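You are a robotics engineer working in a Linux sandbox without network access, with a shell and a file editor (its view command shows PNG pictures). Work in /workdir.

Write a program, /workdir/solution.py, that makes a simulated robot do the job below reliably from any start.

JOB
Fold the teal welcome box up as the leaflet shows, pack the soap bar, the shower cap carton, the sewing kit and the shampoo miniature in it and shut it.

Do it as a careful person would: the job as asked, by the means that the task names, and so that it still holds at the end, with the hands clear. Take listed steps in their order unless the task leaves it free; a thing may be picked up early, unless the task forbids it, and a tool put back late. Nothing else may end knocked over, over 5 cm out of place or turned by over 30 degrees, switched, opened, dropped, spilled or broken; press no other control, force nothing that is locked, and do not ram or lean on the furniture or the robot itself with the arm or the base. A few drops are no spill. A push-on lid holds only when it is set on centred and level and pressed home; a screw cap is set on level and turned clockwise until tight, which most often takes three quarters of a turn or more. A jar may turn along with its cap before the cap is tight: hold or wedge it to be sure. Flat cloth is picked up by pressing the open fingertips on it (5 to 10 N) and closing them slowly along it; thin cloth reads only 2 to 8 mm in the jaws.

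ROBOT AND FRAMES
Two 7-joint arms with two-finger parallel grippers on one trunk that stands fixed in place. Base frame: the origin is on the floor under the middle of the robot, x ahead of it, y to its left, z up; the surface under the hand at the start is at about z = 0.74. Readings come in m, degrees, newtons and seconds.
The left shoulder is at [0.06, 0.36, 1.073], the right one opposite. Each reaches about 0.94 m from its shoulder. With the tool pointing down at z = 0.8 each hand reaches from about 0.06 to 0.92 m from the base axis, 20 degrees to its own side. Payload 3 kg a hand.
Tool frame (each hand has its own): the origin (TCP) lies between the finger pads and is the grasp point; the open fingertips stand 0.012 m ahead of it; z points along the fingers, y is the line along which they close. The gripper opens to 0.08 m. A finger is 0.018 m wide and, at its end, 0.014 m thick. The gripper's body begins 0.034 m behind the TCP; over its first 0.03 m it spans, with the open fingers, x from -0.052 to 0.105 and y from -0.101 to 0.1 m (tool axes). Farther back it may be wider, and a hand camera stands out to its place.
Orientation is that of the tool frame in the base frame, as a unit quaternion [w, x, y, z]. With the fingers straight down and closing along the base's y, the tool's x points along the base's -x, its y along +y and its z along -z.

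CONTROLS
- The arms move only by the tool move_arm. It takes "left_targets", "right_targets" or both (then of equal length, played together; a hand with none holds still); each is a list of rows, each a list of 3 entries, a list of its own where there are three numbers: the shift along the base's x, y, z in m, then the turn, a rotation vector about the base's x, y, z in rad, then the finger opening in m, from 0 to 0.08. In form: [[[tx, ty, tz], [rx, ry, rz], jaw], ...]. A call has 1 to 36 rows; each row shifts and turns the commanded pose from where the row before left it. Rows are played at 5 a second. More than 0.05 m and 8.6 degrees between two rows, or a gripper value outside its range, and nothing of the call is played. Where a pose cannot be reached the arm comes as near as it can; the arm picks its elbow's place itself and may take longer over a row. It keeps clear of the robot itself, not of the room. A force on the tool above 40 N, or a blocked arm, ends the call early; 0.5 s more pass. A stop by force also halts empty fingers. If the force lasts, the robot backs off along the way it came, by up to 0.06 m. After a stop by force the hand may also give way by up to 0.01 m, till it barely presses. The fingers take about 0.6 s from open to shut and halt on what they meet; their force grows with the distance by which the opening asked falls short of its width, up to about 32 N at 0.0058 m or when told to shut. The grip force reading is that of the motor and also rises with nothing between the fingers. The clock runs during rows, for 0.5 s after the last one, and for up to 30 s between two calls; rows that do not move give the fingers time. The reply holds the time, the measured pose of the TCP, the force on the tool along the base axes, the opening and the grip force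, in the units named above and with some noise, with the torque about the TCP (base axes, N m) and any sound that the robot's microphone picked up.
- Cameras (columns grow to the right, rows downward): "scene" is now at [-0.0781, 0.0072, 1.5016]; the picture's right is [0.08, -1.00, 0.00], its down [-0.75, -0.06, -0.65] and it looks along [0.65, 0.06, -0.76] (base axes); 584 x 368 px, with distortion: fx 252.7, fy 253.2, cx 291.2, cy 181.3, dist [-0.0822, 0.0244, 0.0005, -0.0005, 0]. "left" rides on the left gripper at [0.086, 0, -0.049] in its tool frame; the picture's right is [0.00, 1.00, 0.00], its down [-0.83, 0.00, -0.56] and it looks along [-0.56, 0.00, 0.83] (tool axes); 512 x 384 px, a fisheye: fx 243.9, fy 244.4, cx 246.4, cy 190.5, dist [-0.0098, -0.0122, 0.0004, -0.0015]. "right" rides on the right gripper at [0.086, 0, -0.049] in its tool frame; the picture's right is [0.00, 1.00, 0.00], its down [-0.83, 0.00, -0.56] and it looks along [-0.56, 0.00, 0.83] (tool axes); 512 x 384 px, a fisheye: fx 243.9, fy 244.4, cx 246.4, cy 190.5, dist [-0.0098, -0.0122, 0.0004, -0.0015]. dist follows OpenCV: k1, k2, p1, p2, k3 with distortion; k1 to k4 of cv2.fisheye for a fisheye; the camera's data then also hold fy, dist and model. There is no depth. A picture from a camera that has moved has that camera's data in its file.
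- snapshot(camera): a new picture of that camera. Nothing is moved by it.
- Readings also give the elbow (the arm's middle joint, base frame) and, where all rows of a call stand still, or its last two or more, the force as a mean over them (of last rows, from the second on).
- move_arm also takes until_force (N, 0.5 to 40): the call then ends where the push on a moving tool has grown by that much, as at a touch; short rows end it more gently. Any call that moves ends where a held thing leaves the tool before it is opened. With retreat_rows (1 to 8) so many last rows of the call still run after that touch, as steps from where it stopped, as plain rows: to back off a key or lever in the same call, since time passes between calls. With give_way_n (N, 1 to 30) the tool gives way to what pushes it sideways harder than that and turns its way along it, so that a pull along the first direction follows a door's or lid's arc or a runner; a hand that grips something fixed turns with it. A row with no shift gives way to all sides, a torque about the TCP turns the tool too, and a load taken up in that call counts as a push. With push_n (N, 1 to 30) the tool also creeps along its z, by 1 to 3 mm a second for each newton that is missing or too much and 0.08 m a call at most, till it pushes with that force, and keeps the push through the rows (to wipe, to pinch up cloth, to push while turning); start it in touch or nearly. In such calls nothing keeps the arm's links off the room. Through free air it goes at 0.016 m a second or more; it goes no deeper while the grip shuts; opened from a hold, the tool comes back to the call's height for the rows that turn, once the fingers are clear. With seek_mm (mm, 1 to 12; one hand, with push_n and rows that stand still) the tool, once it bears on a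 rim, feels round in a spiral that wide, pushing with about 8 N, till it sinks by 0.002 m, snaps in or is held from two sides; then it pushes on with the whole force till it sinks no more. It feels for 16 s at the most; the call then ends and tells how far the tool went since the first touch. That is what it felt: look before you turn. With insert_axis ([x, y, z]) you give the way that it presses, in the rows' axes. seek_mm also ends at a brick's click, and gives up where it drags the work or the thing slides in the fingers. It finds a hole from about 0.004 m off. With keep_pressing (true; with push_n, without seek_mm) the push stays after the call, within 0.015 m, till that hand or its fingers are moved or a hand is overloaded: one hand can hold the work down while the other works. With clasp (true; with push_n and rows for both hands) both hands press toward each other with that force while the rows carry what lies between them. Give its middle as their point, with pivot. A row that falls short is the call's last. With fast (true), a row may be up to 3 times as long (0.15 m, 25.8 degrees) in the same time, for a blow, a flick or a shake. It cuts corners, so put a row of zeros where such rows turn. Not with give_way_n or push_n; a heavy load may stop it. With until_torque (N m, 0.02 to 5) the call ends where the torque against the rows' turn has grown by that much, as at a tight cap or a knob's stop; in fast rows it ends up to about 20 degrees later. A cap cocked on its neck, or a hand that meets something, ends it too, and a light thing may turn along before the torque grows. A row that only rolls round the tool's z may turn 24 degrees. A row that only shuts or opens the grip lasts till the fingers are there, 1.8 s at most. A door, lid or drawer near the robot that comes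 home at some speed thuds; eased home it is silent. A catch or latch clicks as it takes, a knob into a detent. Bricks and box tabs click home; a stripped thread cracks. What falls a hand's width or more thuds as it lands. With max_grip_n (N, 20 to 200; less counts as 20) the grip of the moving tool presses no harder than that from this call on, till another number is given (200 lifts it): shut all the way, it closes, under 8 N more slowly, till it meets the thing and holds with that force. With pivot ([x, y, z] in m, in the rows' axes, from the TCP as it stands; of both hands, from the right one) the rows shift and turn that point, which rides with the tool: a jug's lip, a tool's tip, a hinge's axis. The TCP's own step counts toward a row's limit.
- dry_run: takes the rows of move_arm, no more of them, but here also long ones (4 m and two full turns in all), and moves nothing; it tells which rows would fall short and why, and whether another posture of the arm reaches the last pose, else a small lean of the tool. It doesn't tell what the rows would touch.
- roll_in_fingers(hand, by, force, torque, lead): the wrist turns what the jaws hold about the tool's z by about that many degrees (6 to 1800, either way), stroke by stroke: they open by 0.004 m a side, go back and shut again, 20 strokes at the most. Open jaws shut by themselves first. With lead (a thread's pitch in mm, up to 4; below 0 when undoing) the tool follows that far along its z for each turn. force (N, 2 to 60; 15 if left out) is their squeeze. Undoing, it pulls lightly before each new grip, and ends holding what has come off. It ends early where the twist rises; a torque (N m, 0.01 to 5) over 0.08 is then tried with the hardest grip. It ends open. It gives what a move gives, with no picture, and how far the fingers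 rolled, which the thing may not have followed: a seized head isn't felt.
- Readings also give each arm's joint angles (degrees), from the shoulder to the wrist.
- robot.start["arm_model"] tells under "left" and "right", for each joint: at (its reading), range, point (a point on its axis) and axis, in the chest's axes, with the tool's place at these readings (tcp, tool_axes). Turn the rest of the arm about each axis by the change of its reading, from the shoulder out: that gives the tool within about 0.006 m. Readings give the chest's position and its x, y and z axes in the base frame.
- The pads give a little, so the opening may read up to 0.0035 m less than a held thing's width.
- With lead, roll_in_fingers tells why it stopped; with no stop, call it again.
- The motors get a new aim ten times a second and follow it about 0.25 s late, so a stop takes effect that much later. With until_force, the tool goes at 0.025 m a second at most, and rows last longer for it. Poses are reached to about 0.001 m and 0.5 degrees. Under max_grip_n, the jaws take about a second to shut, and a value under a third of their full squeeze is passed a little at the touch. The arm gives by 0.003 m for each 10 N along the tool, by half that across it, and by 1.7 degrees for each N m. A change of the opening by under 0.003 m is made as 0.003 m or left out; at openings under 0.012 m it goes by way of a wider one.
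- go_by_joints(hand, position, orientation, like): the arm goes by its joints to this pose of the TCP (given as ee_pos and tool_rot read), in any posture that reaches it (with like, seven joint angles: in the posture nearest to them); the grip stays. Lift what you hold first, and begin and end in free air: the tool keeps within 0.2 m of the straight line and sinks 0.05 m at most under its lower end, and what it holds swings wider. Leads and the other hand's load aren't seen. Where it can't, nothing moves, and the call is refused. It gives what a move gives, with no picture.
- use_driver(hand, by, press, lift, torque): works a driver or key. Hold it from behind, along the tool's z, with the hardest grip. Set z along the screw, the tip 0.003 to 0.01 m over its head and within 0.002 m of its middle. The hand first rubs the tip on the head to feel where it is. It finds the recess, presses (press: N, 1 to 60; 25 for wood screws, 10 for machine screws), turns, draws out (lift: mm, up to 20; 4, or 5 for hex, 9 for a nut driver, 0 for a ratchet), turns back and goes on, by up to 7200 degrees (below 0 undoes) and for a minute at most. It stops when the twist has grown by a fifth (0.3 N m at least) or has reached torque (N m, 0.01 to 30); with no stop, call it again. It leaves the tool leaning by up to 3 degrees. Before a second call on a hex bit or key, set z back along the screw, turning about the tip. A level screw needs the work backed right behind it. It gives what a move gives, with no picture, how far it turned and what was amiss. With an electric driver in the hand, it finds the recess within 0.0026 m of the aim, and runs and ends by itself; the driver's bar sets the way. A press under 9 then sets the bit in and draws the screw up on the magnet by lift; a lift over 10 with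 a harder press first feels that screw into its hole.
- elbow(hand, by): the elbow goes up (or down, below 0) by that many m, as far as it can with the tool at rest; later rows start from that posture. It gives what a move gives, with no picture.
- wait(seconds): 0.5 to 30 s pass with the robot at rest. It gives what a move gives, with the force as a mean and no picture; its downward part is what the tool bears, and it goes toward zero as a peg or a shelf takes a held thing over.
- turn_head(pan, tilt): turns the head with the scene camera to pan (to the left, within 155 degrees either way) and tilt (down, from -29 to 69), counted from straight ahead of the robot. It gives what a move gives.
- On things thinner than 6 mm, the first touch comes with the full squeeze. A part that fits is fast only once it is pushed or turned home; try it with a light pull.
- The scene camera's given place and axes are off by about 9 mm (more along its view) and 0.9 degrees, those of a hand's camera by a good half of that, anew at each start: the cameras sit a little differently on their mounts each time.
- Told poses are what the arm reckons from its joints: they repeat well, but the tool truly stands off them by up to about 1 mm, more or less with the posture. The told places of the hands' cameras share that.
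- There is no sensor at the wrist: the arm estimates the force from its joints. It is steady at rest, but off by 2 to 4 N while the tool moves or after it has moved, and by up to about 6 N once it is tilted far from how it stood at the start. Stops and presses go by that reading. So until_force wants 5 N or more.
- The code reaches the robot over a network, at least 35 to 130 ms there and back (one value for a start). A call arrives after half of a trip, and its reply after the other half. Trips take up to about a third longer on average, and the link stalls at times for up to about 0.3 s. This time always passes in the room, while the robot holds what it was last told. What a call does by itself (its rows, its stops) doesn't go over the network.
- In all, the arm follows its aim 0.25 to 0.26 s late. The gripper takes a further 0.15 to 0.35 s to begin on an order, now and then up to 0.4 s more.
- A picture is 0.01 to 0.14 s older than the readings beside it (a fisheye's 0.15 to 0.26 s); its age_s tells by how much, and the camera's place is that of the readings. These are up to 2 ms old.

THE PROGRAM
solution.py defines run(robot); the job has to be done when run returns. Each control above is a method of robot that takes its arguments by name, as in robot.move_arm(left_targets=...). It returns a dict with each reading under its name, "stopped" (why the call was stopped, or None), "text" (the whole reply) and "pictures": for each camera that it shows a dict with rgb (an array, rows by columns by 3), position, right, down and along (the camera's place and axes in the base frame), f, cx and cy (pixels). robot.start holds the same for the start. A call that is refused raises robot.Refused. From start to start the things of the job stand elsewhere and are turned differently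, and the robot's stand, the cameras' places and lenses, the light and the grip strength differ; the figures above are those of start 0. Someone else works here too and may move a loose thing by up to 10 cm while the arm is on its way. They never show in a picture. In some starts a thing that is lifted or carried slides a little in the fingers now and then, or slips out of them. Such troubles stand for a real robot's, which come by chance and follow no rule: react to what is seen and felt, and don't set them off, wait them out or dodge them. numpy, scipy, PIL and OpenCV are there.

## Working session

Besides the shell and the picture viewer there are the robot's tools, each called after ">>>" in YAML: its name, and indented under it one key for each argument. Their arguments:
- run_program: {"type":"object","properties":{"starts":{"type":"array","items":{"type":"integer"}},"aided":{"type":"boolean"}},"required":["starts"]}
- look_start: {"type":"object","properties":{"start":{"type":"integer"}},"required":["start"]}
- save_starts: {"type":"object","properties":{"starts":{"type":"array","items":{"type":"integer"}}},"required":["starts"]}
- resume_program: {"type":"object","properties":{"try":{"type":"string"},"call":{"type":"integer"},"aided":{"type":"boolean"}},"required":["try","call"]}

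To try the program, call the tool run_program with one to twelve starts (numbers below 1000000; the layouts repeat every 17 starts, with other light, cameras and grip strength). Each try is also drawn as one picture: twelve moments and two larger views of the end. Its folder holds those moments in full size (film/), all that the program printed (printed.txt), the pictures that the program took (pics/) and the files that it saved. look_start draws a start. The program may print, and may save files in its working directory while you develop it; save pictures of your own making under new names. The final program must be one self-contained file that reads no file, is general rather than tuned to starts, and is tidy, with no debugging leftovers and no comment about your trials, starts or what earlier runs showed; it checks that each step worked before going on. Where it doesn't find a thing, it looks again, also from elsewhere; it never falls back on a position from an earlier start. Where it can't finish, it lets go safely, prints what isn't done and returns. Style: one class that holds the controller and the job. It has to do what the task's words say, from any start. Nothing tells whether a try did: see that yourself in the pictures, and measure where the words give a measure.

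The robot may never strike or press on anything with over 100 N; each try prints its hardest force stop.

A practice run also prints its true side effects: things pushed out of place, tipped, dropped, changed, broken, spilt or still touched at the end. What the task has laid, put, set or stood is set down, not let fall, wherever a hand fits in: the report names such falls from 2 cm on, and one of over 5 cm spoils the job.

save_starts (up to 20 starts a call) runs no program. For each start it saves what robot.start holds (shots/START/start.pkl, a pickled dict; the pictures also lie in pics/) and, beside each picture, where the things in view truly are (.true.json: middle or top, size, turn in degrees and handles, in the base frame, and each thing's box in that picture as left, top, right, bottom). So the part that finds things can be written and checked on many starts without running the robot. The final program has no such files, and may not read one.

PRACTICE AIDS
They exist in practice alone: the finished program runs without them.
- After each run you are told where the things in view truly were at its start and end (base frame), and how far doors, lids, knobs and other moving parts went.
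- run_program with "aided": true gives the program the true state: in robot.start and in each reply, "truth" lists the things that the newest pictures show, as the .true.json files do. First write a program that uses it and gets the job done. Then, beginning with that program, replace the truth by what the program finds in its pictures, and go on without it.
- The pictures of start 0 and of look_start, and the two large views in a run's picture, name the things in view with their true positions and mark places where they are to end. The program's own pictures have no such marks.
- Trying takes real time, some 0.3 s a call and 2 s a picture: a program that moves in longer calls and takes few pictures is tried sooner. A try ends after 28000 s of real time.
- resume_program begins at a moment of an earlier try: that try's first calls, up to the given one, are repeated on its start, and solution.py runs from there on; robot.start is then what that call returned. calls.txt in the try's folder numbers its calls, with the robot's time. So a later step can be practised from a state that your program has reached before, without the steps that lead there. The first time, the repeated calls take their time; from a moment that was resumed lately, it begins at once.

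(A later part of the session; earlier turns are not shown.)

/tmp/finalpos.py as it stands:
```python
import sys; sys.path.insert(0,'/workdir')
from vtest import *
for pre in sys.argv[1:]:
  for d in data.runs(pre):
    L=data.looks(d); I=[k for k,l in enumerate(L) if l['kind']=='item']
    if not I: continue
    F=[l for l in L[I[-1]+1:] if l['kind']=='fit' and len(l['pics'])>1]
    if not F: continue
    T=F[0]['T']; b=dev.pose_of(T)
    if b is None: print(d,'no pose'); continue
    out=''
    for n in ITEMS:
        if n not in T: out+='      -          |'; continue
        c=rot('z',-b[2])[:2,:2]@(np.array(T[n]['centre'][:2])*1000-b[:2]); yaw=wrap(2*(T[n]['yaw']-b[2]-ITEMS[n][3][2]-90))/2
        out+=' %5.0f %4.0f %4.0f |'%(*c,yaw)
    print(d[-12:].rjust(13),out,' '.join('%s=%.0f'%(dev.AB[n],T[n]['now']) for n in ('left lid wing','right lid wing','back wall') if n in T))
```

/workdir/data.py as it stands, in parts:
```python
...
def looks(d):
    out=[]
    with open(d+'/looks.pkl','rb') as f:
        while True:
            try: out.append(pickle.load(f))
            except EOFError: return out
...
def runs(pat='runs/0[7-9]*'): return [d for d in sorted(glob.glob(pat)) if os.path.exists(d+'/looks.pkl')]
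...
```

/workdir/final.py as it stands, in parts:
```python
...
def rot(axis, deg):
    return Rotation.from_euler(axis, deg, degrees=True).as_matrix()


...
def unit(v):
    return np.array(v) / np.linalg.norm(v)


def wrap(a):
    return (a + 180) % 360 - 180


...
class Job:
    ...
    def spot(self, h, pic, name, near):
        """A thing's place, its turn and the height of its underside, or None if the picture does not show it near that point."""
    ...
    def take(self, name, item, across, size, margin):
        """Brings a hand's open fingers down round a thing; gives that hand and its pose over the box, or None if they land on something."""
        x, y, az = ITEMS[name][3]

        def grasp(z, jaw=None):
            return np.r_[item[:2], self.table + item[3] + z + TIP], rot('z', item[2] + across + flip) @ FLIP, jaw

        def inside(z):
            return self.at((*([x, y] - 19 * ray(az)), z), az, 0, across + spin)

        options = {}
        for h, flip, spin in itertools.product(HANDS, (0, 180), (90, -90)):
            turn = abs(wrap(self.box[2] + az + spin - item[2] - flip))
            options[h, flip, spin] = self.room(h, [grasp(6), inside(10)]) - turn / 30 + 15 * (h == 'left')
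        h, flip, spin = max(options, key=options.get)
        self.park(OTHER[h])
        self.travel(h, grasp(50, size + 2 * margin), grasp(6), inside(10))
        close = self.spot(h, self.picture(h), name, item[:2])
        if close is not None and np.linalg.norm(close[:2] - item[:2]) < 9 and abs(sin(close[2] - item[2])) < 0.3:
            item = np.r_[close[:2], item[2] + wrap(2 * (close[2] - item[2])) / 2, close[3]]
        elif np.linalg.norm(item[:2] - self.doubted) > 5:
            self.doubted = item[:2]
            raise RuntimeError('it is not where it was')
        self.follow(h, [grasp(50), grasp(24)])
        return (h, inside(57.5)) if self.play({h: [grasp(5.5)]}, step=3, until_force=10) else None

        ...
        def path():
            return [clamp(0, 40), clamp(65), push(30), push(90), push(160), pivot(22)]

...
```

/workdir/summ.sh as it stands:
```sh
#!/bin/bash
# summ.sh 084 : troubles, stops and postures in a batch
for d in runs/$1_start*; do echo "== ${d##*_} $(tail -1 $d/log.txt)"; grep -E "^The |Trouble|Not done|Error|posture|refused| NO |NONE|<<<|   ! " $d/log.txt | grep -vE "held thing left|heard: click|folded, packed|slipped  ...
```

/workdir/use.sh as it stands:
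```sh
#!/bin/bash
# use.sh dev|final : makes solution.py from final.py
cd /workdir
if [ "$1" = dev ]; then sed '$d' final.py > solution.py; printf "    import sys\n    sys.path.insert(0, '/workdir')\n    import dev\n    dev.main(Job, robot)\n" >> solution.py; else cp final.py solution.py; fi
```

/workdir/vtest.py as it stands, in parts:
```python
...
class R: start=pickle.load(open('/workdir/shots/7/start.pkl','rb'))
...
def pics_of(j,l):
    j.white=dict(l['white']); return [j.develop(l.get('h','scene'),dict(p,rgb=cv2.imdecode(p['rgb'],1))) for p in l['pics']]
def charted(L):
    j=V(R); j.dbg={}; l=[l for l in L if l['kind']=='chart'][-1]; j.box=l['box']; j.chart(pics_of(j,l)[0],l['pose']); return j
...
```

>>> run_program:
  starts: [194,195,196,197,198,199]
  aided: true

```text
start 194: the program ran to its end; ended at 1715 s after 954 calls; force stops 0; side effects: none; picture: runs/094_start194/film.png
truly, at the start (base frame, m): teal welcome box middle [0.565, -0.285, 0.741], turned -159.0 degrees; soap bar middle [0.578, 0.156, 0.752], turned -54.0 degrees; teal welcome box inside top [0.565, -0.287, 0.743], turned -159.0 degrees; shower cap carton middle [0.628, 0.076, 0.752], turned -63.0 degrees; sewing kit middle [0.507, 0.111, 0.752], turned -61.0 degrees; shampoo miniature middle [0.555, 0.032, 0.752], turned -52.0 degrees; teal welcome box right side middle [0.456, -0.328, 0.741], turned to 0.0 degrees (shut 90.0, open 0.0); teal welcome box right front ear middle [0.426, -0.252, 0.741], turned to -0.0 degrees (shut 90.0, open 0.0); teal welcome box right back ear middle [0.485, -0.401, 0.741], turned to 0.0 degrees (shut 90.0, open 0.0); teal welcome box front wall middle [0.536, -0.211, 0.741], turned to -0.0 degrees (shut 90.0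, open 0.0); teal welcome box back wall middle [0.594, -0.359, 0.741], turned to -0.0 degrees (shut 90.0, open 0.0); teal welcome box wall top middle [0.527, -0.188, 0.741], turned to 0.0 degrees (shut 90.0, open 0.0); teal welcome box inner wall middle [0.519, -0.167, 0.741], turned to 0.0 degrees (shut 90.0, open 0.0); teal welcome box right lid wing middle [0.522, -0.47, 0.741], turned to 0.0 degrees (shut 90.0, open 0.0); teal welcome box lid middle [0.621, -0.429, 0.741], turned to -0.0 degrees (shut 90.0, open 0.0); teal welcome box left side middle [0.674, -0.242, 0.741], turned to 0.0 degrees (shut 90.0, open 0.0)
truly, at the end (base frame, m): teal welcome box middle [0.55, -0.204, 0.741], turned -159.0 degrees; teal welcome box inside top [0.551, -0.205, 0.743], turned -159.0 degrees; teal welcome box right side middle [0.46, -0.238, 0.762], turned to 90.8 degrees (shut 90.0, open 0.0); teal welcome box back wall middle [0.571, -0.26, 0.762], turned to 86.9 degrees (shut 90.0, open 0.0); teal welcome box lid middle [0.553, -0.21, 0.782], turned to 93.1 degrees (shut 90.0, open 0.0); teal welcome box wall top middle [0.53, -0.151, 0.783], turned to 88.3 degrees (shut 90.0, open 0.0); teal welcome box lid flap middle [0.533, -0.159, 0.766], turned to 84.6 degrees (shut 90.0, open 0.0); teal welcome box inner wall middle [0.531, -0.154, 0.763], turned to 92.3 degrees (shut 90.0, open 0.0); teal welcome box front wall middle [0.529, -0.148, 0.762], turned to 89.4 degrees (shut 90.0, open 0.0); teal welcome box left lid wing middle [0.636, -0.176, 0.768], turned to 96.7 degrees (shut 90.0, open 0.0); teal welcome box left side middle [0.64, -0.169, 0.762], turned to 90.6 degrees (shut 90.0, open 0.0)
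truly, parts that move: teal welcome box right side turns from 90 (shut) to 0 (open) degrees: 0 at the start, 0 to 156.7 on the way, 90.8 at the end; teal welcome box right front ear turns from 90 (shut) to 0 (open) degrees: -0 at the start, -66.3 to 147.5 on the way, 89.5 at the end; teal welcome box right back ear turns from 90 (shut) to 0 (open) degrees: 0 at the start, -66.3 to 144.8 on the way, 89.3 at the end; teal welcome box front wall turns from 90 (shut) to 0 (open) degrees: -0 at the start, -0 to 90.7 on the way, 89.4 at the end; teal welcome box back wall turns from 90 (shut) to 0 (open) degrees: -0 at the start, -0.5 to 90.6 on the way, 86.9 at the end; teal welcome box wall top turns from 90 (shut) to 0 (open) degrees: 0 at the start, -0.2 to 98.5 on the way, 88.3 at the end; teal welcome box inner wall turns from 90 (shut) to 0 (open) degrees: 0 at the start, -1.1 to 108 on the way, 92.3 at the end; teal welcome box right lid wing turns from 90 (shut) to 0 (open) degrees: 0 at the start, 0 to 164.1 on the way, 96.7 at the end

start 195: the program ran to its end; ended at 1604 s after 923 calls; force stops 0; side effects: none; picture: runs/094_start195/film.png
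truly, at the start (base frame, m): teal welcome box middle [0.625, -0.157, 0.741], turned 165.0 degrees; soap bar middle [0.695, 0.19, 0.752], turned -141.0 degrees; teal welcome box inside top [0.624, -0.159, 0.743], turned 165.0 degrees; shower cap carton middle [0.618, 0.136, 0.752], turned -150.0 degrees; sewing kit middle [0.646, 0.258, 0.752], turned -148.0 degrees; shampoo miniature middle [0.57, 0.206, 0.752], turned -139.0 degrees; amenity tray middle [0.632, 0.198, 0.745], turned -145.0 degrees; teal welcome box left side middle [0.738, -0.187, 0.741], turned to 0.0 degrees (shut 90.0, open 0.0); teal welcome box front wall middle [0.645, -0.08, 0.741], turned to -0.0 degrees (shut 90.0, open 0.0); teal welcome box left front ear middle [0.758, -0.108, 0.741], turned to -0.0 degrees (shut 90.0, open 0.0); teal welcome box back wall middle [0.604, -0.234, 0.741], turned to -0.0 degrees (shut 90.0, open 0.0); teal welcome box wall top middle [0.651, -0.057, 0.741], turned to 0.0 degrees (shut 90.0, open 0.0); teal welcome box left back ear middle [0.717, -0.264, 0.741], turned to 0.0 degrees (shut 90.0, open 0.0); teal welcome box inner wall middle [0.657, -0.034, 0.741], turned to 0.0 degrees (shut 90.0, open 0.0); teal welcome box right side middle [0.511, -0.127, 0.741], turned to 0.0 degrees (shut 90.0, open 0.0); teal welcome box lid middle [0.585, -0.307, 0.741], turned to -0.0 degrees (shut 90.0, open 0.0)
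truly, at the end (base frame, m): teal welcome box middle [0.54, -0.174, 0.741], turned -160.0 degrees; teal welcome box inside top [0.541, -0.175, 0.743], turned -160.0 degrees; teal welcome box right lid wing middle [0.457, -0.21, 0.768], turned to 95.1 degrees (shut 90.0, open 0.0); teal welcome box back wall middle [0.561, -0.23, 0.762], turned to 86.9 degrees (shut 90.0, open 0.0); teal welcome box right side middle [0.45, -0.207, 0.762], turned to 90.1 degrees (shut 90.0, open 0.0); teal welcome box lid middle [0.543, -0.18, 0.782], turned to 93.1 degrees (shut 90.0, open 0.0); amenity tray middle [0.632, 0.198, 0.745], turned -145.0 degrees; teal welcome box wall top middle [0.521, -0.121, 0.783], turned to 88.8 degrees (shut 90.0, open 0.0); teal welcome box lid flap middle [0.523, -0.128, 0.766], turned to 84.6 degrees (shut 90.0, open 0.0); teal welcome box inner wall middle [0.522, -0.124, 0.763], turned to 91.8 degrees (shut 90.0, open 0.0)
truly, parts that move: teal welcome box left side turns from 90 (shut) to 0 (open) degrees: 0 at the start, 0 to 150.2 on the way, 90.1 at the end; teal welcome box front wall turns from 90 (shut) to 0 (open) degrees: -0 at the start, -0 to 91.2 on the way, 89.4 at the end; teal welcome box left front ear turns from 90 (shut) to 0 (open) degrees: -0 at the start, -43.9 to 145 on the way, 89.5 at the end; teal welcome box back wall turns from 90 (shut) to 0 (open) degrees: -0 at the start, -0.5 to 90.6 on the way, 86.9 at the end; teal welcome box wall top turns from 90 (shut) to 0 (open) degrees: 0 at the start, -0.2 to 98 on the way, 88.8 at the end; teal welcome box left back ear turns from 90 (shut) to 0 (open) degrees: 0 at the start, -43.8 to 143 on the way, 89.3 at the end; teal welcome box inner wall turns from 90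 (shut) to 0 (open) degrees: 0 at the start, 0 to 110.6 on the way, 91.8 at the end; teal welcome box right side turns from 90 (shut) to 0 (open) degrees: 0 at the start, 0 to 155.6 on the way, 90.1 at the end

start 196: the program ran to its end; ended at 1511 s after 882 calls; force stops 0; side effects: none; picture: runs/094_start196/film.png
truly, at the start (base frame, m): teal welcome box middle [0.556, -0.141, 0.741], turned -161.0 degrees; soap bar middle [0.689, 0.364, 0.752], turned -16.0 degrees; teal welcome box inside top [0.556, -0.143, 0.743], turned -161.0 degrees; shower cap carton middle [0.778, 0.334, 0.752], turned -25.0 degrees; sewing kit middle [0.662, 0.285, 0.752], turned -23.0 degrees; shampoo miniature middle [0.748, 0.254, 0.752], turned -14.0 degrees; teal welcome box back wall middle [0.582, -0.217, 0.741], turned to -0.0 degrees (shut 90.0, open 0.0); teal welcome box front wall middle [0.53, -0.066, 0.741], turned to -0.0 degrees (shut 90.0, open 0.0); teal welcome box right side middle [0.445, -0.18, 0.741], turned to 0.0 degrees (shut 90.0, open 0.0); teal welcome box left side middle [0.666, -0.103, 0.741], turned to 0.0 degrees (shut 90.0, open 0.0); teal welcome box wall top middle [0.522, -0.044, 0.741], turned to 0.0 degrees (shut 90.0, open 0.0); teal welcome box right back ear middle [0.471, -0.254, 0.741], turned to 0.0 degrees (shut 90.0, open 0.0); teal welcome box left back ear middle [0.692, -0.178, 0.741], turned to 0.0 degrees (shut 90.0, open 0.0); teal welcome box lid middle [0.606, -0.287, 0.741], turned to -0.0 degrees (shut 90.0, open 0.0); teal welcome box inner wall middle [0.514, -0.021, 0.741], turned to 0.0 degrees (shut 90.0, open 0.0); teal welcome box right front ear middle [0.419, -0.103, 0.741], turned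 to -0.0 degrees (shut 90.0, open 0.0)
truly, at the end (base frame, m): teal welcome box middle [0.542, -0.185, 0.741], turned -160.0 degrees; teal welcome box inside top [0.543, -0.187, 0.743], turned -160.0 degrees; teal welcome box back wall middle [0.562, -0.242, 0.762], turned to 86.9 degrees (shut 90.0, open 0.0); teal welcome box right side middle [0.451, -0.217, 0.762], turned to 90.2 degrees (shut 90.0, open 0.0); teal welcome box lid middle [0.545, -0.192, 0.782], turned to 93.1 degrees (shut 90.0, open 0.0); amenity tray middle [0.719, 0.309, 0.745], turned -20.0 degrees; teal welcome box wall top middle [0.523, -0.132, 0.783], turned to 88.4 degrees (shut 90.0, open 0.0); teal welcome box lid flap middle [0.526, -0.139, 0.766], turned to 84.6 degrees (shut 90.0, open 0.0); teal welcome box inner wall middle [0.525, -0.135, 0.763], turned to 92.2 degrees (shut 90.0, open 0.0); teal welcome box front wall middle [0.522, -0.129, 0.762], turned to 89.4 degrees (shut 90.0, open 0.0); teal welcome box left lid wing middle [0.629, -0.159, 0.768], turned to 96.2 degrees (shut 90.0, open 0.0)
truly, parts that move: teal welcome box back wall turns from 90 (shut) to 0 (open) degrees: -0 at the start, -0.1 to 90.6 on the way, 86.9 at the end; teal welcome box front wall turns from 90 (shut) to 0 (open) degrees: -0 at the start, -0 to 90.7 on the way, 89.4 at the end; teal welcome box right side turns from 90 (shut) to 0 (open) degrees: 0 at the start, 0 to 156.1 on the way, 90.2 at the end; teal welcome box left side turns from 90 (shut) to 0 (open) degrees: 0 at the start, 0 to 155.7 on the way, 90.7 at the end; teal welcome box wall top turns from 90 (shut) to 0 (open) degrees: 0 at the start, -0.2 to 98.5 on the way, 88.4 at the end; teal welcome box right back ear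 turns from 90 (shut) to 0 (open) degrees: 0 at the start, -64.5 to 142 on the way, 89.3 at the end; teal welcome box left back ear turns from 90 (shut) to 0 (open) degrees: 0 at the start, -63 to 146.2 on the way, 89.3 at the end; teal welcome box lid turns from 90 (shut) to 0 (open) degrees: -0 at the start, -0.1 to 93.2 on the way, 93.1 at the end

start 197: the program ran to its end; ended at 1717 s after 1017 calls; force stops 0; side effects: none; picture: runs/094_start197/film.png
truly, at the start (base frame, m): teal welcome box middle [0.627, -0.144, 0.741], turned -86.0 degrees; soap bar middle [0.773, 0.148, 0.752], turned -116.0 degrees; teal welcome box inside top [0.628, -0.144, 0.743], turned -86.0 degrees; shower cap carton middle [0.727, 0.066, 0.752], turned -125.0 degrees; sewing kit middle [0.7, 0.189, 0.752], turned -123.0 degrees; shampoo miniature middle [0.654, 0.109, 0.752], turned -114.0 degrees; teal welcome box front wall middle [0.547, -0.15, 0.741], turned to -0.0 degrees (shut 90.0, open 0.0); teal welcome box wall top middle [0.523, -0.152, 0.741], turned to 0.0 degrees (shut 90.0, open 0.0); teal welcome box inner wall middle [0.5, -0.154, 0.741], turned to 0.0 degrees (shut 90.0, open 0.0); teal welcome box right front ear middle [0.554, -0.267, 0.741], turned to -0.0 degrees (shut 90.0, open 0.0); teal welcome box right side middle [0.636, -0.261, 0.741], turned to 0.0 degrees (shut 90.0, open 0.0); teal welcome box left front ear middle [0.537, -0.034, 0.741], turned to -0.0 degrees (shut 90.0, open 0.0); teal welcome box back wall middle [0.706, -0.138, 0.741], turned to -0.0 degrees (shut 90.0, open 0.0); teal welcome box right back ear middle [0.714, -0.255, 0.741], turned to 0.0 degrees (shut 90.0, open 0.0); teal welcome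 box left side middle [0.618, -0.028, 0.741], turned to 0.0 degrees (shut 90.0, open 0.0); teal welcome box left back ear middle [0.697, -0.022, 0.741], turned to 0.0 degrees (shut 90.0, open 0.0)
truly, at the end (base frame, m): teal welcome box middle [0.539, -0.191, 0.741], turned -160.0 degrees; teal welcome box inside top [0.54, -0.192, 0.743], turned -160.0 degrees; teal welcome box back wall middle [0.56, -0.247, 0.762], turned to 86.9 degrees (shut 90.0, open 0.0); teal welcome box right side middle [0.449, -0.224, 0.762], turned to 90.4 degrees (shut 90.0, open 0.0); teal welcome box lid middle [0.542, -0.197, 0.782], turned to 93.2 degrees (shut 90.0, open 0.0); teal welcome box wall top middle [0.519, -0.138, 0.783], turned to 89.6 degrees (shut 90.0, open 0.0); teal welcome box lid flap middle [0.522, -0.145, 0.766], turned to 84.5 degrees (shut 90.0, open 0.0); teal welcome box inner wall middle [0.521, -0.141, 0.762], turned to 91.1 degrees (shut 90.0, open 0.0); teal welcome box front wall middle [0.518, -0.135, 0.762], turned to 89.4 degrees (shut 90.0, open 0.0); teal welcome box left lid wing middle [0.626, -0.163, 0.768], turned to 95.4 degrees (shut 90.0, open 0.0)
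truly, parts that move: teal welcome box front wall turns from 90 (shut) to 0 (open) degrees: -0 at the start, -0.4 to 91.1 on the way, 89.4 at the end; teal welcome box wall top turns from 90 (shut) to 0 (open) degrees: 0 at the start, -0.2 to 98.4 on the way, 89.6 at the end; teal welcome box inner wall turns from 90 (shut) to 0 (open) degrees: 0 at the start, 0 to 111 on the way, 91.1 at the end; teal welcome box right front ear turns from 90 (shut) to 0 (open) degrees: -0 at the start, -59.4 to 148.6 on the way, 89.5 at the end; teal welcome box right side turns from 90 (shut) to 0 (open) degrees: 0 at the start, 0 to 154.5 on the way, 90.4 at the end; teal welcome box left front ear turns from 90 (shut) to 0 (open) degrees: -0 at the start, -58 to 144.6 on the way, 89.5 at the end; teal welcome box back wall turns from 90 (shut) to 0 (open) degrees: -0 at the start, -0.2 to 90.6 on the way, 86.9 at the end; teal welcome box right back ear turns from 90 (shut) to 0 (open) degrees: 0 at the start, -59.4 to 145.9 on the way, 89.3 at the end

start 198: the program ran to its end; ended at 1644 s after 946 calls; force stops 1, the hardest at 40 N; side effects: none; picture: runs/094_start198/film.png
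truly, at the start (base frame, m): teal welcome box middle [0.532, -0.109, 0.741], turned -110.0 degrees; soap bar middle [0.65, 0.173, 0.752], turned -166.0 degrees; teal welcome box inside top [0.534, -0.11, 0.743], turned -110.0 degrees; shower cap carton middle [0.557, 0.155, 0.752], turned -175.0 degrees; sewing kit middle [0.634, 0.255, 0.752], turned -173.0 degrees; shampoo miniature middle [0.543, 0.239, 0.752], turned -164.0 degrees; teal welcome box back wall middle [0.607, -0.137, 0.741], turned to -0.0 degrees (shut 90.0, open 0.0); teal welcome box right back ear middle [0.567, -0.246, 0.741], turned to 0.0 degrees (shut 90.0, open 0.0); teal welcome box lid middle [0.677, -0.162, 0.741], turned to -0.0 degrees (shut 90.0, open 0.0); teal welcome box right side middle [0.492, -0.22, 0.741], turned to 0.0 degrees (shut 90.0, open 0.0); teal welcome box right lid wing middle [0.643, -0.263, 0.741], turned to 0.0 degrees (shut 90.0, open 0.0); teal welcome box front wall middle [0.457, -0.082, 0.741], turned to -0.0 degrees (shut 90.0, open 0.0); teal welcome box lid flap middle [0.743, -0.186, 0.741], turned to -0.0 degrees (shut 90.0, open 0.0); teal welcome box left back ear middle [0.646, -0.026, 0.741], turned to 0.0 degrees (shut 90.0, open 0.0); teal welcome box right front ear middle [0.416, -0.192, 0.741], turned to -0.0 degrees (shut 90.0, open 0.0); teal welcome box left lid wing middle [0.716, -0.062, 0.741], turned to 0.0 degrees (shut 90.0, open 0.0)
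truly, at the end (base frame, m): teal welcome box middle [0.54, -0.191, 0.741], turned -160.0 degrees; teal welcome box inside top [0.541, -0.193, 0.743], turned -160.0 degrees; teal welcome box right lid wing middle [0.457, -0.227, 0.768], turned to 94.8 degrees (shut 90.0, open 0.0); teal welcome box back wall middle [0.561, -0.248, 0.762], turned to 86.9 degrees (shut 90.0, open 0.0); teal welcome box right side middle [0.45, -0.224, 0.762], turned to 90.4 degrees (shut 90.0, open 0.0); teal welcome box lid middle [0.543, -0.198, 0.782], turned to 93.1 degrees (shut 90.0, open 0.0); amenity tray middle [0.596, 0.206, 0.745], turned -170.0 degrees; teal welcome box wall top middle [0.521, -0.139, 0.783], turned to 88.4 degrees (shut 90.0, open 0.0); teal welcome box lid flap middle [0.524, -0.146, 0.766], turned to 84.6 degrees (shut 90.0, open 0.0); teal welcome box inner wall middle [0.522, -0.142, 0.763], turned to 92.2 degrees (shut 90.0, open 0.0); teal welcome box front wall middle [0.52, -0.136, 0.762], turned to 89.3 degrees (shut 90.0, open 0.0); teal welcome box left lid wing middle [0.627, -0.164, 0.768], turned to 94.3 degrees (shut 90.0, open 0.0)
truly, parts that move: teal welcome box back wall turns from 90 (shut) to 0 (open) degrees: -0 at the start, -0.3 to 90.6 on the way, 86.9 at the end; teal welcome box right back ear turns from 90 (shut) to 0 (open) degrees: 0 at the start, -76.5 to 143.3 on the way, 89.3 at the end; teal welcome box lid turns from 90 (shut) to 0 (open) degrees: -0 at the start, -0 to 93.2 on the way, 93.1 at the end; teal welcome box right side turns from 90 (shut) to 0 (open) degrees: 0 at the start, 0 to 159.9 on the way, 90.4 at the end; teal welcome box right lid wing turns from 90 (shut) to 0 (open) degrees: 0 at the start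, 0 to 160.8 on the way, 94.8 at the end; teal welcome box front wall turns from 90 (shut) to 0 (open) degrees: -0 at the start, -0 to 91 on the way, 89.3 at the end; teal welcome box lid flap turns from 90 (shut) to 0 (open) degrees: -0 at the start, -0 to 101.8 on the way, 84.6 at the end; teal welcome box left back ear turns from 90 (shut) to 0 (open) degrees: 0 at the start, -50.2 to 148.9 on the way, 89.3 at the end

start 199: the program ran to its end; ended at 1700 s after 980 calls; force stops 2, the hardest at 40 N; side effects: none; picture: runs/094_start199/film.png
truly, at the start (base frame, m): teal welcome box middle [0.598, -0.271, 0.742], turned -42.0 degrees; soap bar middle [0.651, 0.206, 0.752], turned -94.0 degrees; teal welcome box inside top [0.599, -0.27, 0.743], turned -42.0 degrees; shower cap carton middle [0.639, 0.113, 0.752], turned -103.0 degrees; sewing kit middle [0.568, 0.216, 0.752], turned -101.0 degrees; shampoo miniature middle [0.555, 0.125, 0.752], turned -92.0 degrees; teal welcome box left side middle [0.511, -0.192, 0.742], turned to 0.0 degrees (shut 90.0, open 0.0); teal welcome box left front ear middle [0.456, -0.252, 0.742], turned to -0.0 degrees (shut 90.0, open 0.0); teal welcome box front wall middle [0.544, -0.33, 0.742], turned to -0.0 degrees (shut 90.0, open 0.0); teal welcome box wall top middle [0.528, -0.348, 0.742], turned to 0.0 degrees (shut 90.0, open 0.0); teal welcome box left back ear middle [0.565, -0.134, 0.741], turned to 0.0 degrees (shut 90.0, open 0.0); teal welcome box inner wall middle [0.512, -0.365, 0.742], turned to 0.0 degrees (shut 90.0, open 0.0); teal welcome box back wall middle [0.651, -0.212, 0.741], turned to 0.0 degrees (shut 90.0, open 0.0); amenity tray middle [0.603, 0.165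, 0.745], turned -98.0 degrees; teal welcome box left lid wing middle [0.624, -0.083, 0.742], turned to 0.0 degrees (shut 90.0, open 0.0); teal welcome box lid middle [0.702, -0.157, 0.742], turned to 0.0 degrees (shut 90.0, open 0.0)
truly, at the end (base frame, m): teal welcome box middle [0.54, -0.19, 0.741], turned -160.0 degrees; teal welcome box inside top [0.54, -0.192, 0.743], turned -160.0 degrees; teal welcome box back wall middle [0.561, -0.247, 0.762], turned to 86.9 degrees (shut 90.0, open 0.0); teal welcome box right side middle [0.45, -0.224, 0.762], turned to 90.6 degrees (shut 90.0, open 0.0); teal welcome box lid middle [0.542, -0.197, 0.782], turned to 93.1 degrees (shut 90.0, open 0.0); teal welcome box wall top middle [0.521, -0.138, 0.783], turned to 89.1 degrees (shut 90.0, open 0.0); teal welcome box lid flap middle [0.523, -0.145, 0.766], turned to 84.6 degrees (shut 90.0, open 0.0); teal welcome box inner wall middle [0.522, -0.141, 0.763], turned to 91.6 degrees (shut 90.0, open 0.0); teal welcome box front wall middle [0.519, -0.135, 0.762], turned to 89.3 degrees (shut 90.0, open 0.0); teal welcome box left lid wing middle [0.627, -0.163, 0.768], turned to 94.6 degrees (shut 90.0, open 0.0); amenity tray middle [0.603, 0.165, 0.745], turned -98.0 degrees
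truly, parts that move: teal welcome box left side turns from 90 (shut) to 0 (open) degrees: 0 at the start, 0 to 159.9 on the way, 90.2 at the end; teal welcome box left front ear turns from 90 (shut) to 0 (open) degrees: -0 at the start, -76.5 to 146.2 on the way, 89.5 at the end; teal welcome box front wall turns from 90 (shut) to 0 (open) degrees: -0 at the start, -1.4 to 90.8 on the way, 89.3 at the end; teal welcome box wall top turns from 90 (shut) to 0 (open) degrees: 0 at the start, 0 to 98.5 on the way, 89.1 at the end; teal welcome box left back ear turns from 90 (shut) to 0 (open) degrees: 0 at the start, -76.5 to 143 on the way, 89.3 at the end; teal welcome box inner wall turns from 90 (shut) to 0 (open) degrees: 0 at the start, -1.5 to 108.1 on the way, 91.6 at the end; teal welcome box back wall turns from 90 (shut) to 0 (open) degrees: 0 at the start, -0.2 to 90.6 on the way, 86.9 at the end; teal welcome box left lid wing turns from 90 (shut) to 0 (open) degrees: 0 at the start, 0 to 160.6 on the way, 94.6 at the end
```

```bash
cd /workdir && ./use.sh final; cp final.py sol_v9.py; python3 /tmp/finalpos.py 'runs/094*'; ./summ.sh 094
```

```text
 094_start194     62    1    1 |   -62   -2    1 |     1  -19   -0 |    -4   25    1 | lw=98 BW=-0
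 094_start195     60   -2    0 |   -63    3    0 |    -4  -17    0 |     9   27    0 | lw=97 BW=-0
 094_start196     61   -7   -0 |   -63   -2   -0 |    -2  -19   -0 |   -11   25   -0 | lw=98 BW=0
 094_start197     64   -1    1 |   -60    0   -0 |     2  -17   -0 |    11   25   -0 | lw=97 rw=96 BW=0
 094_start198     61    1    0 |   -62   -1    0 |     0  -18    0 |     8   25    0 | lw=95 BW=-0
 094_start199     62   -2    0 |   -61   -2    0 |    -1  -18    0 |     1   24    0 | lw=96 rw=98 BW=0
== start194 end #954 1714.9 real 2064
== start195 end #923 1603.9 real 1880
#351 L16 l 2 ok 618 5/0 543,-191,200 [ 1.2 -0. 0.3] WT=9/-0 IW=0/11 <<<
#384 L17 l 2 ok 626 5/0 543,-193,200 [ 0.9 -0.9 0.5] FW=31/30 WT=11/1 IW=0/13 <<<
The shower cap carton: it is not where it was.
== start196 end #882 1510.5 real 1786
#621 L23 r 2 ok 575 7/0 541,-182,199 [-0.3 3.2 -0.3] WT=90/80 IW=90/99 FLAP=51/54 <<<
#857 L49 l 2 ok 471 6/0 542,-183,199 [ 0.2 0.7 -0.4] WT=90/80 IW=90/99 BW=85/86 LID=102/87 FLAP=59/90 <<<
== start197 end #1017 1717.4 real 2013
== start198 end #946 1644.0 real 1898
 ! #76 stopped in row 9 (right hand): 40 N 
The right side: the right hand was stopped.
== start199 end #980 1700.0 real 2029
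 ! #78 stopped in row 9 (right hand): 40 N 
The left side: the right hand was stopped.
 ! #93 stopped in row 8 (right hand): 40 N 
The left side: the right hand was stopped.
```

```bash
cd /workdir && python3 - <<'E'
s=open('final.py').read()
def rep(a,b):
    global s
    assert s.count(a)==1,a
    s=s.replace(a,b)
rep('''gives that hand and its pose over the box, or None if they land on something."""''',
    '''gives that hand and its pose over the box, or None if they land on something.
        In the low view from close by, the thing seems a little too far from the camera."""''')
rep("item = np.r_[close[:2], item[2] + wrap(","item = np.r_[close[:2] + 2.5 * self.R[h][:2, 0], item[2] + wrap(")
open('final.py','w').write(s)
E
./use.sh final; diff sol_v9.py final.py; cat > /tmp/chk.py <<'E'
import sys; sys.path.insert(0,'/workdir')
from vtest import *
for d in data.runs('runs/094*'):
    L=data.looks(d); j=charted(L); out=''
    for l in [l for l in L if l['kind']=='item']:
        j.mount=dict(l['mount']); pic=pics_of(j,l)[0]; t=pic['T'].get(l['name'])
        if t is None or pic['origin'][2]>j.table+140: continue
        x=j.spot(l['h'],pic,l['name'],l['near'])
        if x is None: continue
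        toolx=unit(pic['axes']@[0,-0.83,-0.56])   # the tool's x in the camera's axes
        M=rot('z',-t['yaw'])[:2,:2]; c=np.array(t['centre'][:2])*1000
        out+=' %s %.1f->%.1f'%(l['name'][:4],(M@(x[:2]-c))[0],(M@(x[:2]+2.5*toolx[:2]-c))[0])
    print(d[-3:],out)
E
python3 /tmp/chk.py; cp final.py sol_v10.py; cmp final.py solution.py; grep -n "import\|open(" solution.py; awk '{ if (length($0)>m) m=length($0) } END {print m}' final.py
```

```text
927c927,928
<         """Brings a hand's open fingers down round a thing; gives that hand and its pose over the box, or None if they land on something."""
---
>         """Brings a hand's open fingers down round a thing; gives that hand and its pose over the box, or None if they land on something.
>         In the low view from close by, the thing seems a little too far from the camera."""
945c946
<             item = np.r_[close[:2], item[2] + wrap(2 * (close[2] - item[2])) / 2, close[3]]
---
>             item = np.r_[close[:2] + 2.5 * self.R[h][:2, 0], item[2] + wrap(2 * (close[2] - item[2])) / 2, close[3]]
194  soap 1.1->-1.4 show 0.2->-2.3 sewi -0.5->-3.0 sham -5.2->-7.7
195  soap 3.2->0.7 show -0.6->-3.1 show -0.6->-0.4 show -0.3->-0.3 sewi 2.1->-0.4 sham -10.0->-7.5
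196  soap 3.1->0.6 show 2.6->0.1 sewi -1.1->1.4 sham -9.9->-7.4
197  soap 1.8->-0.7 show 1.8->-0.7 sewi 0.7->3.2 sham -8.5->-6.0
198  soap 0.1->2.6 show -0.9->1.6 sewi 0.8->-1.7 sham -9.5->-7.0
199  soap 2.7->0.2 show 2.6->0.1 sewi 1.4->-1.1 sham -2.2->-4.7
5:import contextlib
6:import itertools
8:import cv2
9:import numpy as np
10:from scipy import ndimage
11:from scipy.spatial.transform import Rotation
149
```

>>> run_program:
  starts: [200,201,202,203,204,205,206,207,208,209,210,211]

```text
start 200: the program ran to its end; ended at 1663 s after 948 calls; force stops 4, the hardest at 40 N; side effects: none; picture: runs/095_start200/film.png
truly, at the start (base frame, m): teal welcome box middle [0.553, -0.326, 0.741], turned -31.0 degrees; soap bar middle [0.668, 0.08, 0.752], turned -127.0 degrees; teal welcome box inside top [0.553, -0.325, 0.743], turned -31.0 degrees; shower cap carton middle [0.608, 0.008, 0.752], turned -136.0 degrees; sewing kit middle [0.604, 0.134, 0.752], turned -134.0 degrees; shampoo miniature middle [0.544, 0.064, 0.752], turned -125.0 degrees; teal welcome box left front ear middle [0.41, -0.337, 0.741], turned to -0.0 degrees (shut 90.0, open 0.0); teal welcome box left side middle [0.452, -0.267, 0.741], turned to 0.0 degrees (shut 90.0, open 0.0); teal welcome box front wall middle [0.512, -0.395, 0.741], turned to -0.0 degrees (shut 90.0, open 0.0); teal welcome box wall top middle [0.5, -0.416, 0.741], turned to 0.0 degrees (shut 90.0, open 0.0); teal welcome box inner wall middle [0.488, -0.436, 0.741], turned to 0.0 degrees (shut 90.0, open 0.0); teal welcome box left back ear middle [0.492, -0.199, 0.741], turned to 0.0 degrees (shut 90.0, open 0.0); teal welcome box back wall middle [0.593, -0.258, 0.741], turned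 to -0.0 degrees (shut 90.0, open 0.0); amenity tray middle [0.606, 0.072, 0.745], turned -131.0 degrees; teal welcome box right front ear middle [0.612, -0.456, 0.741], turned to -0.0 degrees (shut 90.0, open 0.0); teal welcome box right side middle [0.653, -0.386, 0.741], turned to 0.0 degrees (shut 90.0, open 0.0)
truly, at the end (base frame, m): teal welcome box middle [0.526, -0.199, 0.741], turned -162.0 degrees; teal welcome box inside top [0.527, -0.201, 0.743], turned -162.0 degrees; teal welcome box back wall middle [0.545, -0.256, 0.762], turned to 86.9 degrees (shut 90.0, open 0.0); teal welcome box right side middle [0.435, -0.23, 0.762], turned to 90.4 degrees (shut 90.0, open 0.0); teal welcome box lid middle [0.529, -0.206, 0.782], turned to 93.1 degrees (shut 90.0, open 0.0); teal welcome box wall top middle [0.509, -0.146, 0.783], turned to 88.7 degrees (shut 90.0, open 0.0); teal welcome box lid flap middle [0.511, -0.153, 0.766], turned to 84.6 degrees (shut 90.0, open 0.0); teal welcome box inner wall middle [0.51, -0.149, 0.763], turned to 91.9 degrees (shut 90.0, open 0.0); teal welcome box left lid wing middle [0.614, -0.175, 0.768], turned to 96.0 degrees (shut 90.0, open 0.0); teal welcome box front wall middle [0.508, -0.143, 0.762], turned to 89.3 degrees (shut 90.0, open 0.0); teal welcome box left side middle [0.618, -0.169, 0.762], turned to 90.4 degrees (shut 90.0, open 0.0)
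truly, parts that move: teal welcome box left front ear turns from 90 (shut) to 0 (open) degrees: -0 at the start, -64.6 to 148.5 on the way, 89.5 at the end; teal welcome box left side turns from 90 (shut) to 0 (open) degrees: 0 at the start, 0 to 156.2 on the way, 90.4 at the end; teal welcome box front wall turns from 90 (shut) to 0 (open) degrees: -0 at the start, -0 to 91.3 on the way, 89.3 at the end; teal welcome box wall top turns from 90 (shut) to 0 (open) degrees: 0 at the start, -0.2 to 98.6 on the way, 88.7 at the end; teal welcome box inner wall turns from 90 (shut) to 0 (open) degrees: 0 at the start, 0 to 109 on the way, 91.9 at the end; teal welcome box left back ear turns from 90 (shut) to 0 (open) degrees: 0 at the start, -64.6 to 143.3 on the way, 89.3 at the end; teal welcome box back wall turns from 90 (shut) to 0 (open) degrees: -0 at the start, -0.1 to 90.6 on the way, 86.9 at the end; teal welcome box right front ear turns from 90 (shut) to 0 (open) degrees: -0 at the start, -63 to 147.2 on the way, 89.5 at the end
The left side: the right hand was stopped.
The left side: the right hand was stopped.
The left side: the right hand was stopped.
The left side: the right hand was stopped.
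The lid flap: the edge slipped off the pad.
The box is folded, packed and shut.

start 201: the program ran to its end; ended at 1706 s after 930 calls; force stops 0; side effects: none; picture: runs/095_start201/film.png
truly, at the start (base frame, m): teal welcome box middle [0.523, -0.306, 0.741], turned -146.0 degrees; soap bar middle [0.597, 0.156, 0.752], turned -26.0 degrees; teal welcome box inside top [0.524, -0.307, 0.743], turned -146.0 degrees; shower cap carton middle [0.678, 0.109, 0.752], turned -35.0 degrees; sewing kit middle [0.555, 0.082, 0.752], turned -33.0 degrees; shampoo miniature middle [0.635, 0.036, 0.752], turned -24.0 degrees; teal welcome box left side middle [0.62, -0.24, 0.741], turned to 0.0 degrees (shut 90.0, open 0.0); teal welcome box left back ear middle [0.664, -0.305, 0.741], turned to 0.0 degrees (shut 90.0, open 0.0); teal welcome box back wall middle [0.568, -0.372, 0.741], turned to -0.0 degrees (shut 90.0, open 0.0); teal welcome box left front ear middle [0.574, -0.173, 0.741], turned to -0.0 degrees (shut 90.0, open 0.0); teal welcome box front wall middle [0.478, -0.24, 0.741], turned to -0.0 degrees (shut 90.0, open 0.0); teal welcome box wall top middle [0.465, -0.22, 0.741], turned to 0.0 degrees (shut 90.0, open 0.0); teal welcome box left lid wing middle [0.7, -0.375, 0.741], turned to 0.0 degrees (shut 90.0, open 0.0); teal welcome box lid middle [0.61, -0.433, 0.741], turned to -0.0 degrees (shut 90.0, open 0.0); teal welcome box inner wall middle [0.452, -0.201, 0.741], turned to 0.0 degrees (shut 90.0, open 0.0); teal welcome box right side middle [0.426, -0.372, 0.741], turned to 0.0 degrees (shut 90.0, open 0.0)
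truly, at the end (base frame, m): teal welcome box middle [0.544, -0.175, 0.741], turned -162.0 degrees; teal welcome box inside top [0.545, -0.176, 0.743], turned -162.0 degrees; teal welcome box back wall middle [0.563, -0.232, 0.762], turned to 86.9 degrees (shut 90.0, open 0.0); teal welcome box right side middle [0.453, -0.205, 0.762], turned to 90.3 degrees (shut 90.0, open 0.0); teal welcome box lid middle [0.547, -0.181, 0.782], turned to 93.1 degrees (shut 90.0, open 0.0); teal welcome box wall top middle [0.527, -0.122, 0.783], turned to 88.7 degrees (shut 90.0, open 0.0); teal welcome box lid flap middle [0.529, -0.129, 0.766], turned to 84.6 degrees (shut 90.0, open 0.0); teal welcome box inner wall middle [0.528, -0.125, 0.763], turned to 91.9 degrees (shut 90.0, open 0.0)
truly, parts that move: teal welcome box left side turns from 90 (shut) to 0 (open) degrees: 0 at the start, 0 to 154.7 on the way, 90.6 at the end; teal welcome box left back ear turns from 90 (shut) to 0 (open) degrees: 0 at the start, -59.9 to 146.7 on the way, 89.3 at the end; teal welcome box back wall turns from 90 (shut) to 0 (open) degrees: -0 at the start, -0.3 to 90.6 on the way, 86.9 at the end; teal welcome box left front ear turns from 90 (shut) to 0 (open) degrees: -0 at the start, -60 to 148.4 on the way, 89.5 at the end; teal welcome box front wall turns from 90 (shut) to 0 (open) degrees: -0 at the start, -0.1 to 91 on the way, 89.4 at the end; teal welcome box wall top turns from 90 (shut) to 0 (open) degrees: 0 at the start, -0.2 to 98.5 on the way, 88.7 at the end; teal welcome box left lid wing turns from 90 (shut) to 0 (open) degrees: 0 at the start, 0 to 162.4 on the way, 96 at the end; teal welcome box lid turns from 90 (shut) to 0 (open) degrees: -0 at the start,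 -0 to 93.2 on the way, 93.1 at the end
The left side: the edge slipped off the pad.
The box is folded, packed and shut.

start 202: the program ran to its end; ended at 1425 s after 804 calls; force stops 0; side effects: none; picture: runs/095_start202/film.png
truly, at the start (base frame, m): teal welcome box middle [0.485, -0.092, 0.741], turned -88.0 degrees; soap bar middle [0.447, 0.3, 0.752], turned -28.0 degrees; teal welcome box inside top [0.486, -0.091, 0.743], turned -88.0 degrees; shower cap carton middle [0.528, 0.252, 0.752], turned -37.0 degrees; sewing kit middle [0.404, 0.228, 0.752], turned -35.0 degrees; shampoo miniature middle [0.482, 0.18, 0.752], turned -26.0 degrees; teal welcome box back wall middle [0.564, -0.089, 0.741], turned to -0.0 degrees (shut 90.0, open 0.0); teal welcome box left side middle [0.481, 0.026, 0.741], turned to 0.0 degrees (shut 90.0, open 0.0); teal welcome box left back ear middle [0.56, 0.028, 0.741], turned to 0.0 degrees (shut 90.0, open 0.0); teal welcome box front wall middle [0.405, -0.094, 0.741], turned to -0.0 degrees (shut 90.0, open 0.0); teal welcome box lid middle [0.639, -0.087, 0.741], turned to -0.0 degrees (shut 90.0, open 0.0); teal welcome box wall top middle [0.381, -0.095, 0.741], turned to 0.0 degrees (shut 90.0, open 0.0); teal welcome box left front ear middle [0.4, 0.023, 0.741], turned to -0.0 degrees (shut 90.0, open 0.0); teal welcome box left lid wing middle [0.638, 0.02, 0.741], turned to 0.0 degrees (shut 90.0, open 0.0); teal welcome box right side middle [0.488, -0.209, 0.741], turned to 0.0 degrees (shut 90.0, open 0.0); teal welcome box right back ear middle [0.567, -0.206, 0.741], turned to 0.0 degrees (shut 90.0, open 0.0)
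truly, at the end (base frame, m): teal welcome box middle [0.535, -0.186, 0.741], turned -161.0 degrees; teal welcome box inside top [0.535, -0.188, 0.743], turned -161.0 degrees; amenity tray middle [0.465, 0.24, 0.745], turned -32.0 degrees; teal welcome box back wall middle [0.555, -0.243, 0.762], turned to 86.9 degrees (shut 90.0, open 0.0); teal welcome box right side middle [0.444, -0.219, 0.762], turned to 90.6 degrees (shut 90.0, open 0.0); teal welcome box lid middle [0.537, -0.193, 0.782], turned to 93.1 degrees (shut 90.0, open 0.0); teal welcome box wall top middle [0.516, -0.134, 0.783], turned to 88.9 degrees (shut 90.0, open 0.0); teal welcome box lid flap middle [0.519, -0.141, 0.766], turned to 84.6 degrees (shut 90.0, open 0.0); plant bay light switch middle [0.86, -0.605, 1.084], turned to 18.0 degrees (shut 0.0, open 18.0); teal welcome box inner wall middle [0.517, -0.137, 0.763], turned to 91.7 degrees (shut 90.0, open 0.0); teal welcome box front wall middle [0.515, -0.131, 0.762], turned to 89.4 degrees (shut 90.0, open 0.0); teal welcome box left lid wing middle [0.622, -0.161, 0.768], turned to 95.9 degrees (shut 90.0, open 0.0)
truly, parts that move: teal welcome box back wall turns from 90 (shut) to 0 (open) degrees: -0 at the start, -0.4 to 90.6 on the way, 86.9 at the end; teal welcome box left side turns from 90 (shut) to 0 (open) degrees: 0 at the start, 0 to 152.7 on the way, 90.1 at the end; teal welcome box left back ear turns from 90 (shut) to 0 (open) degrees: 0 at the start, -53.2 to 142.4 on the way, 89.3 at the end; teal welcome box front wall turns from 90 (shut) to 0 (open) degrees: -0 at the start, -0 to 91.1 on the way, 89.4 at the end; teal welcome box lid turns from 90 (shut) to 0 (open) degrees: -0 at the start, -0.1 to 93.2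 on the way, 93.1 at the end; teal welcome box wall top turns from 90 (shut) to 0 (open) degrees: 0 at the start, -0.2 to 98.7 on the way, 88.9 at the end; teal welcome box left front ear turns from 90 (shut) to 0 (open) degrees: -0 at the start, -53.2 to 149.4 on the way, 89.5 at the end; teal welcome box left lid wing turns from 90 (shut) to 0 (open) degrees: 0 at the start, 0 to 162.7 on the way, 95.9 at the end
The box is folded, packed and shut.

start 203: the program ran to its end; ended at 1668 s after 922 calls; force stops 0; side effects: none; picture: runs/095_start203/film.png
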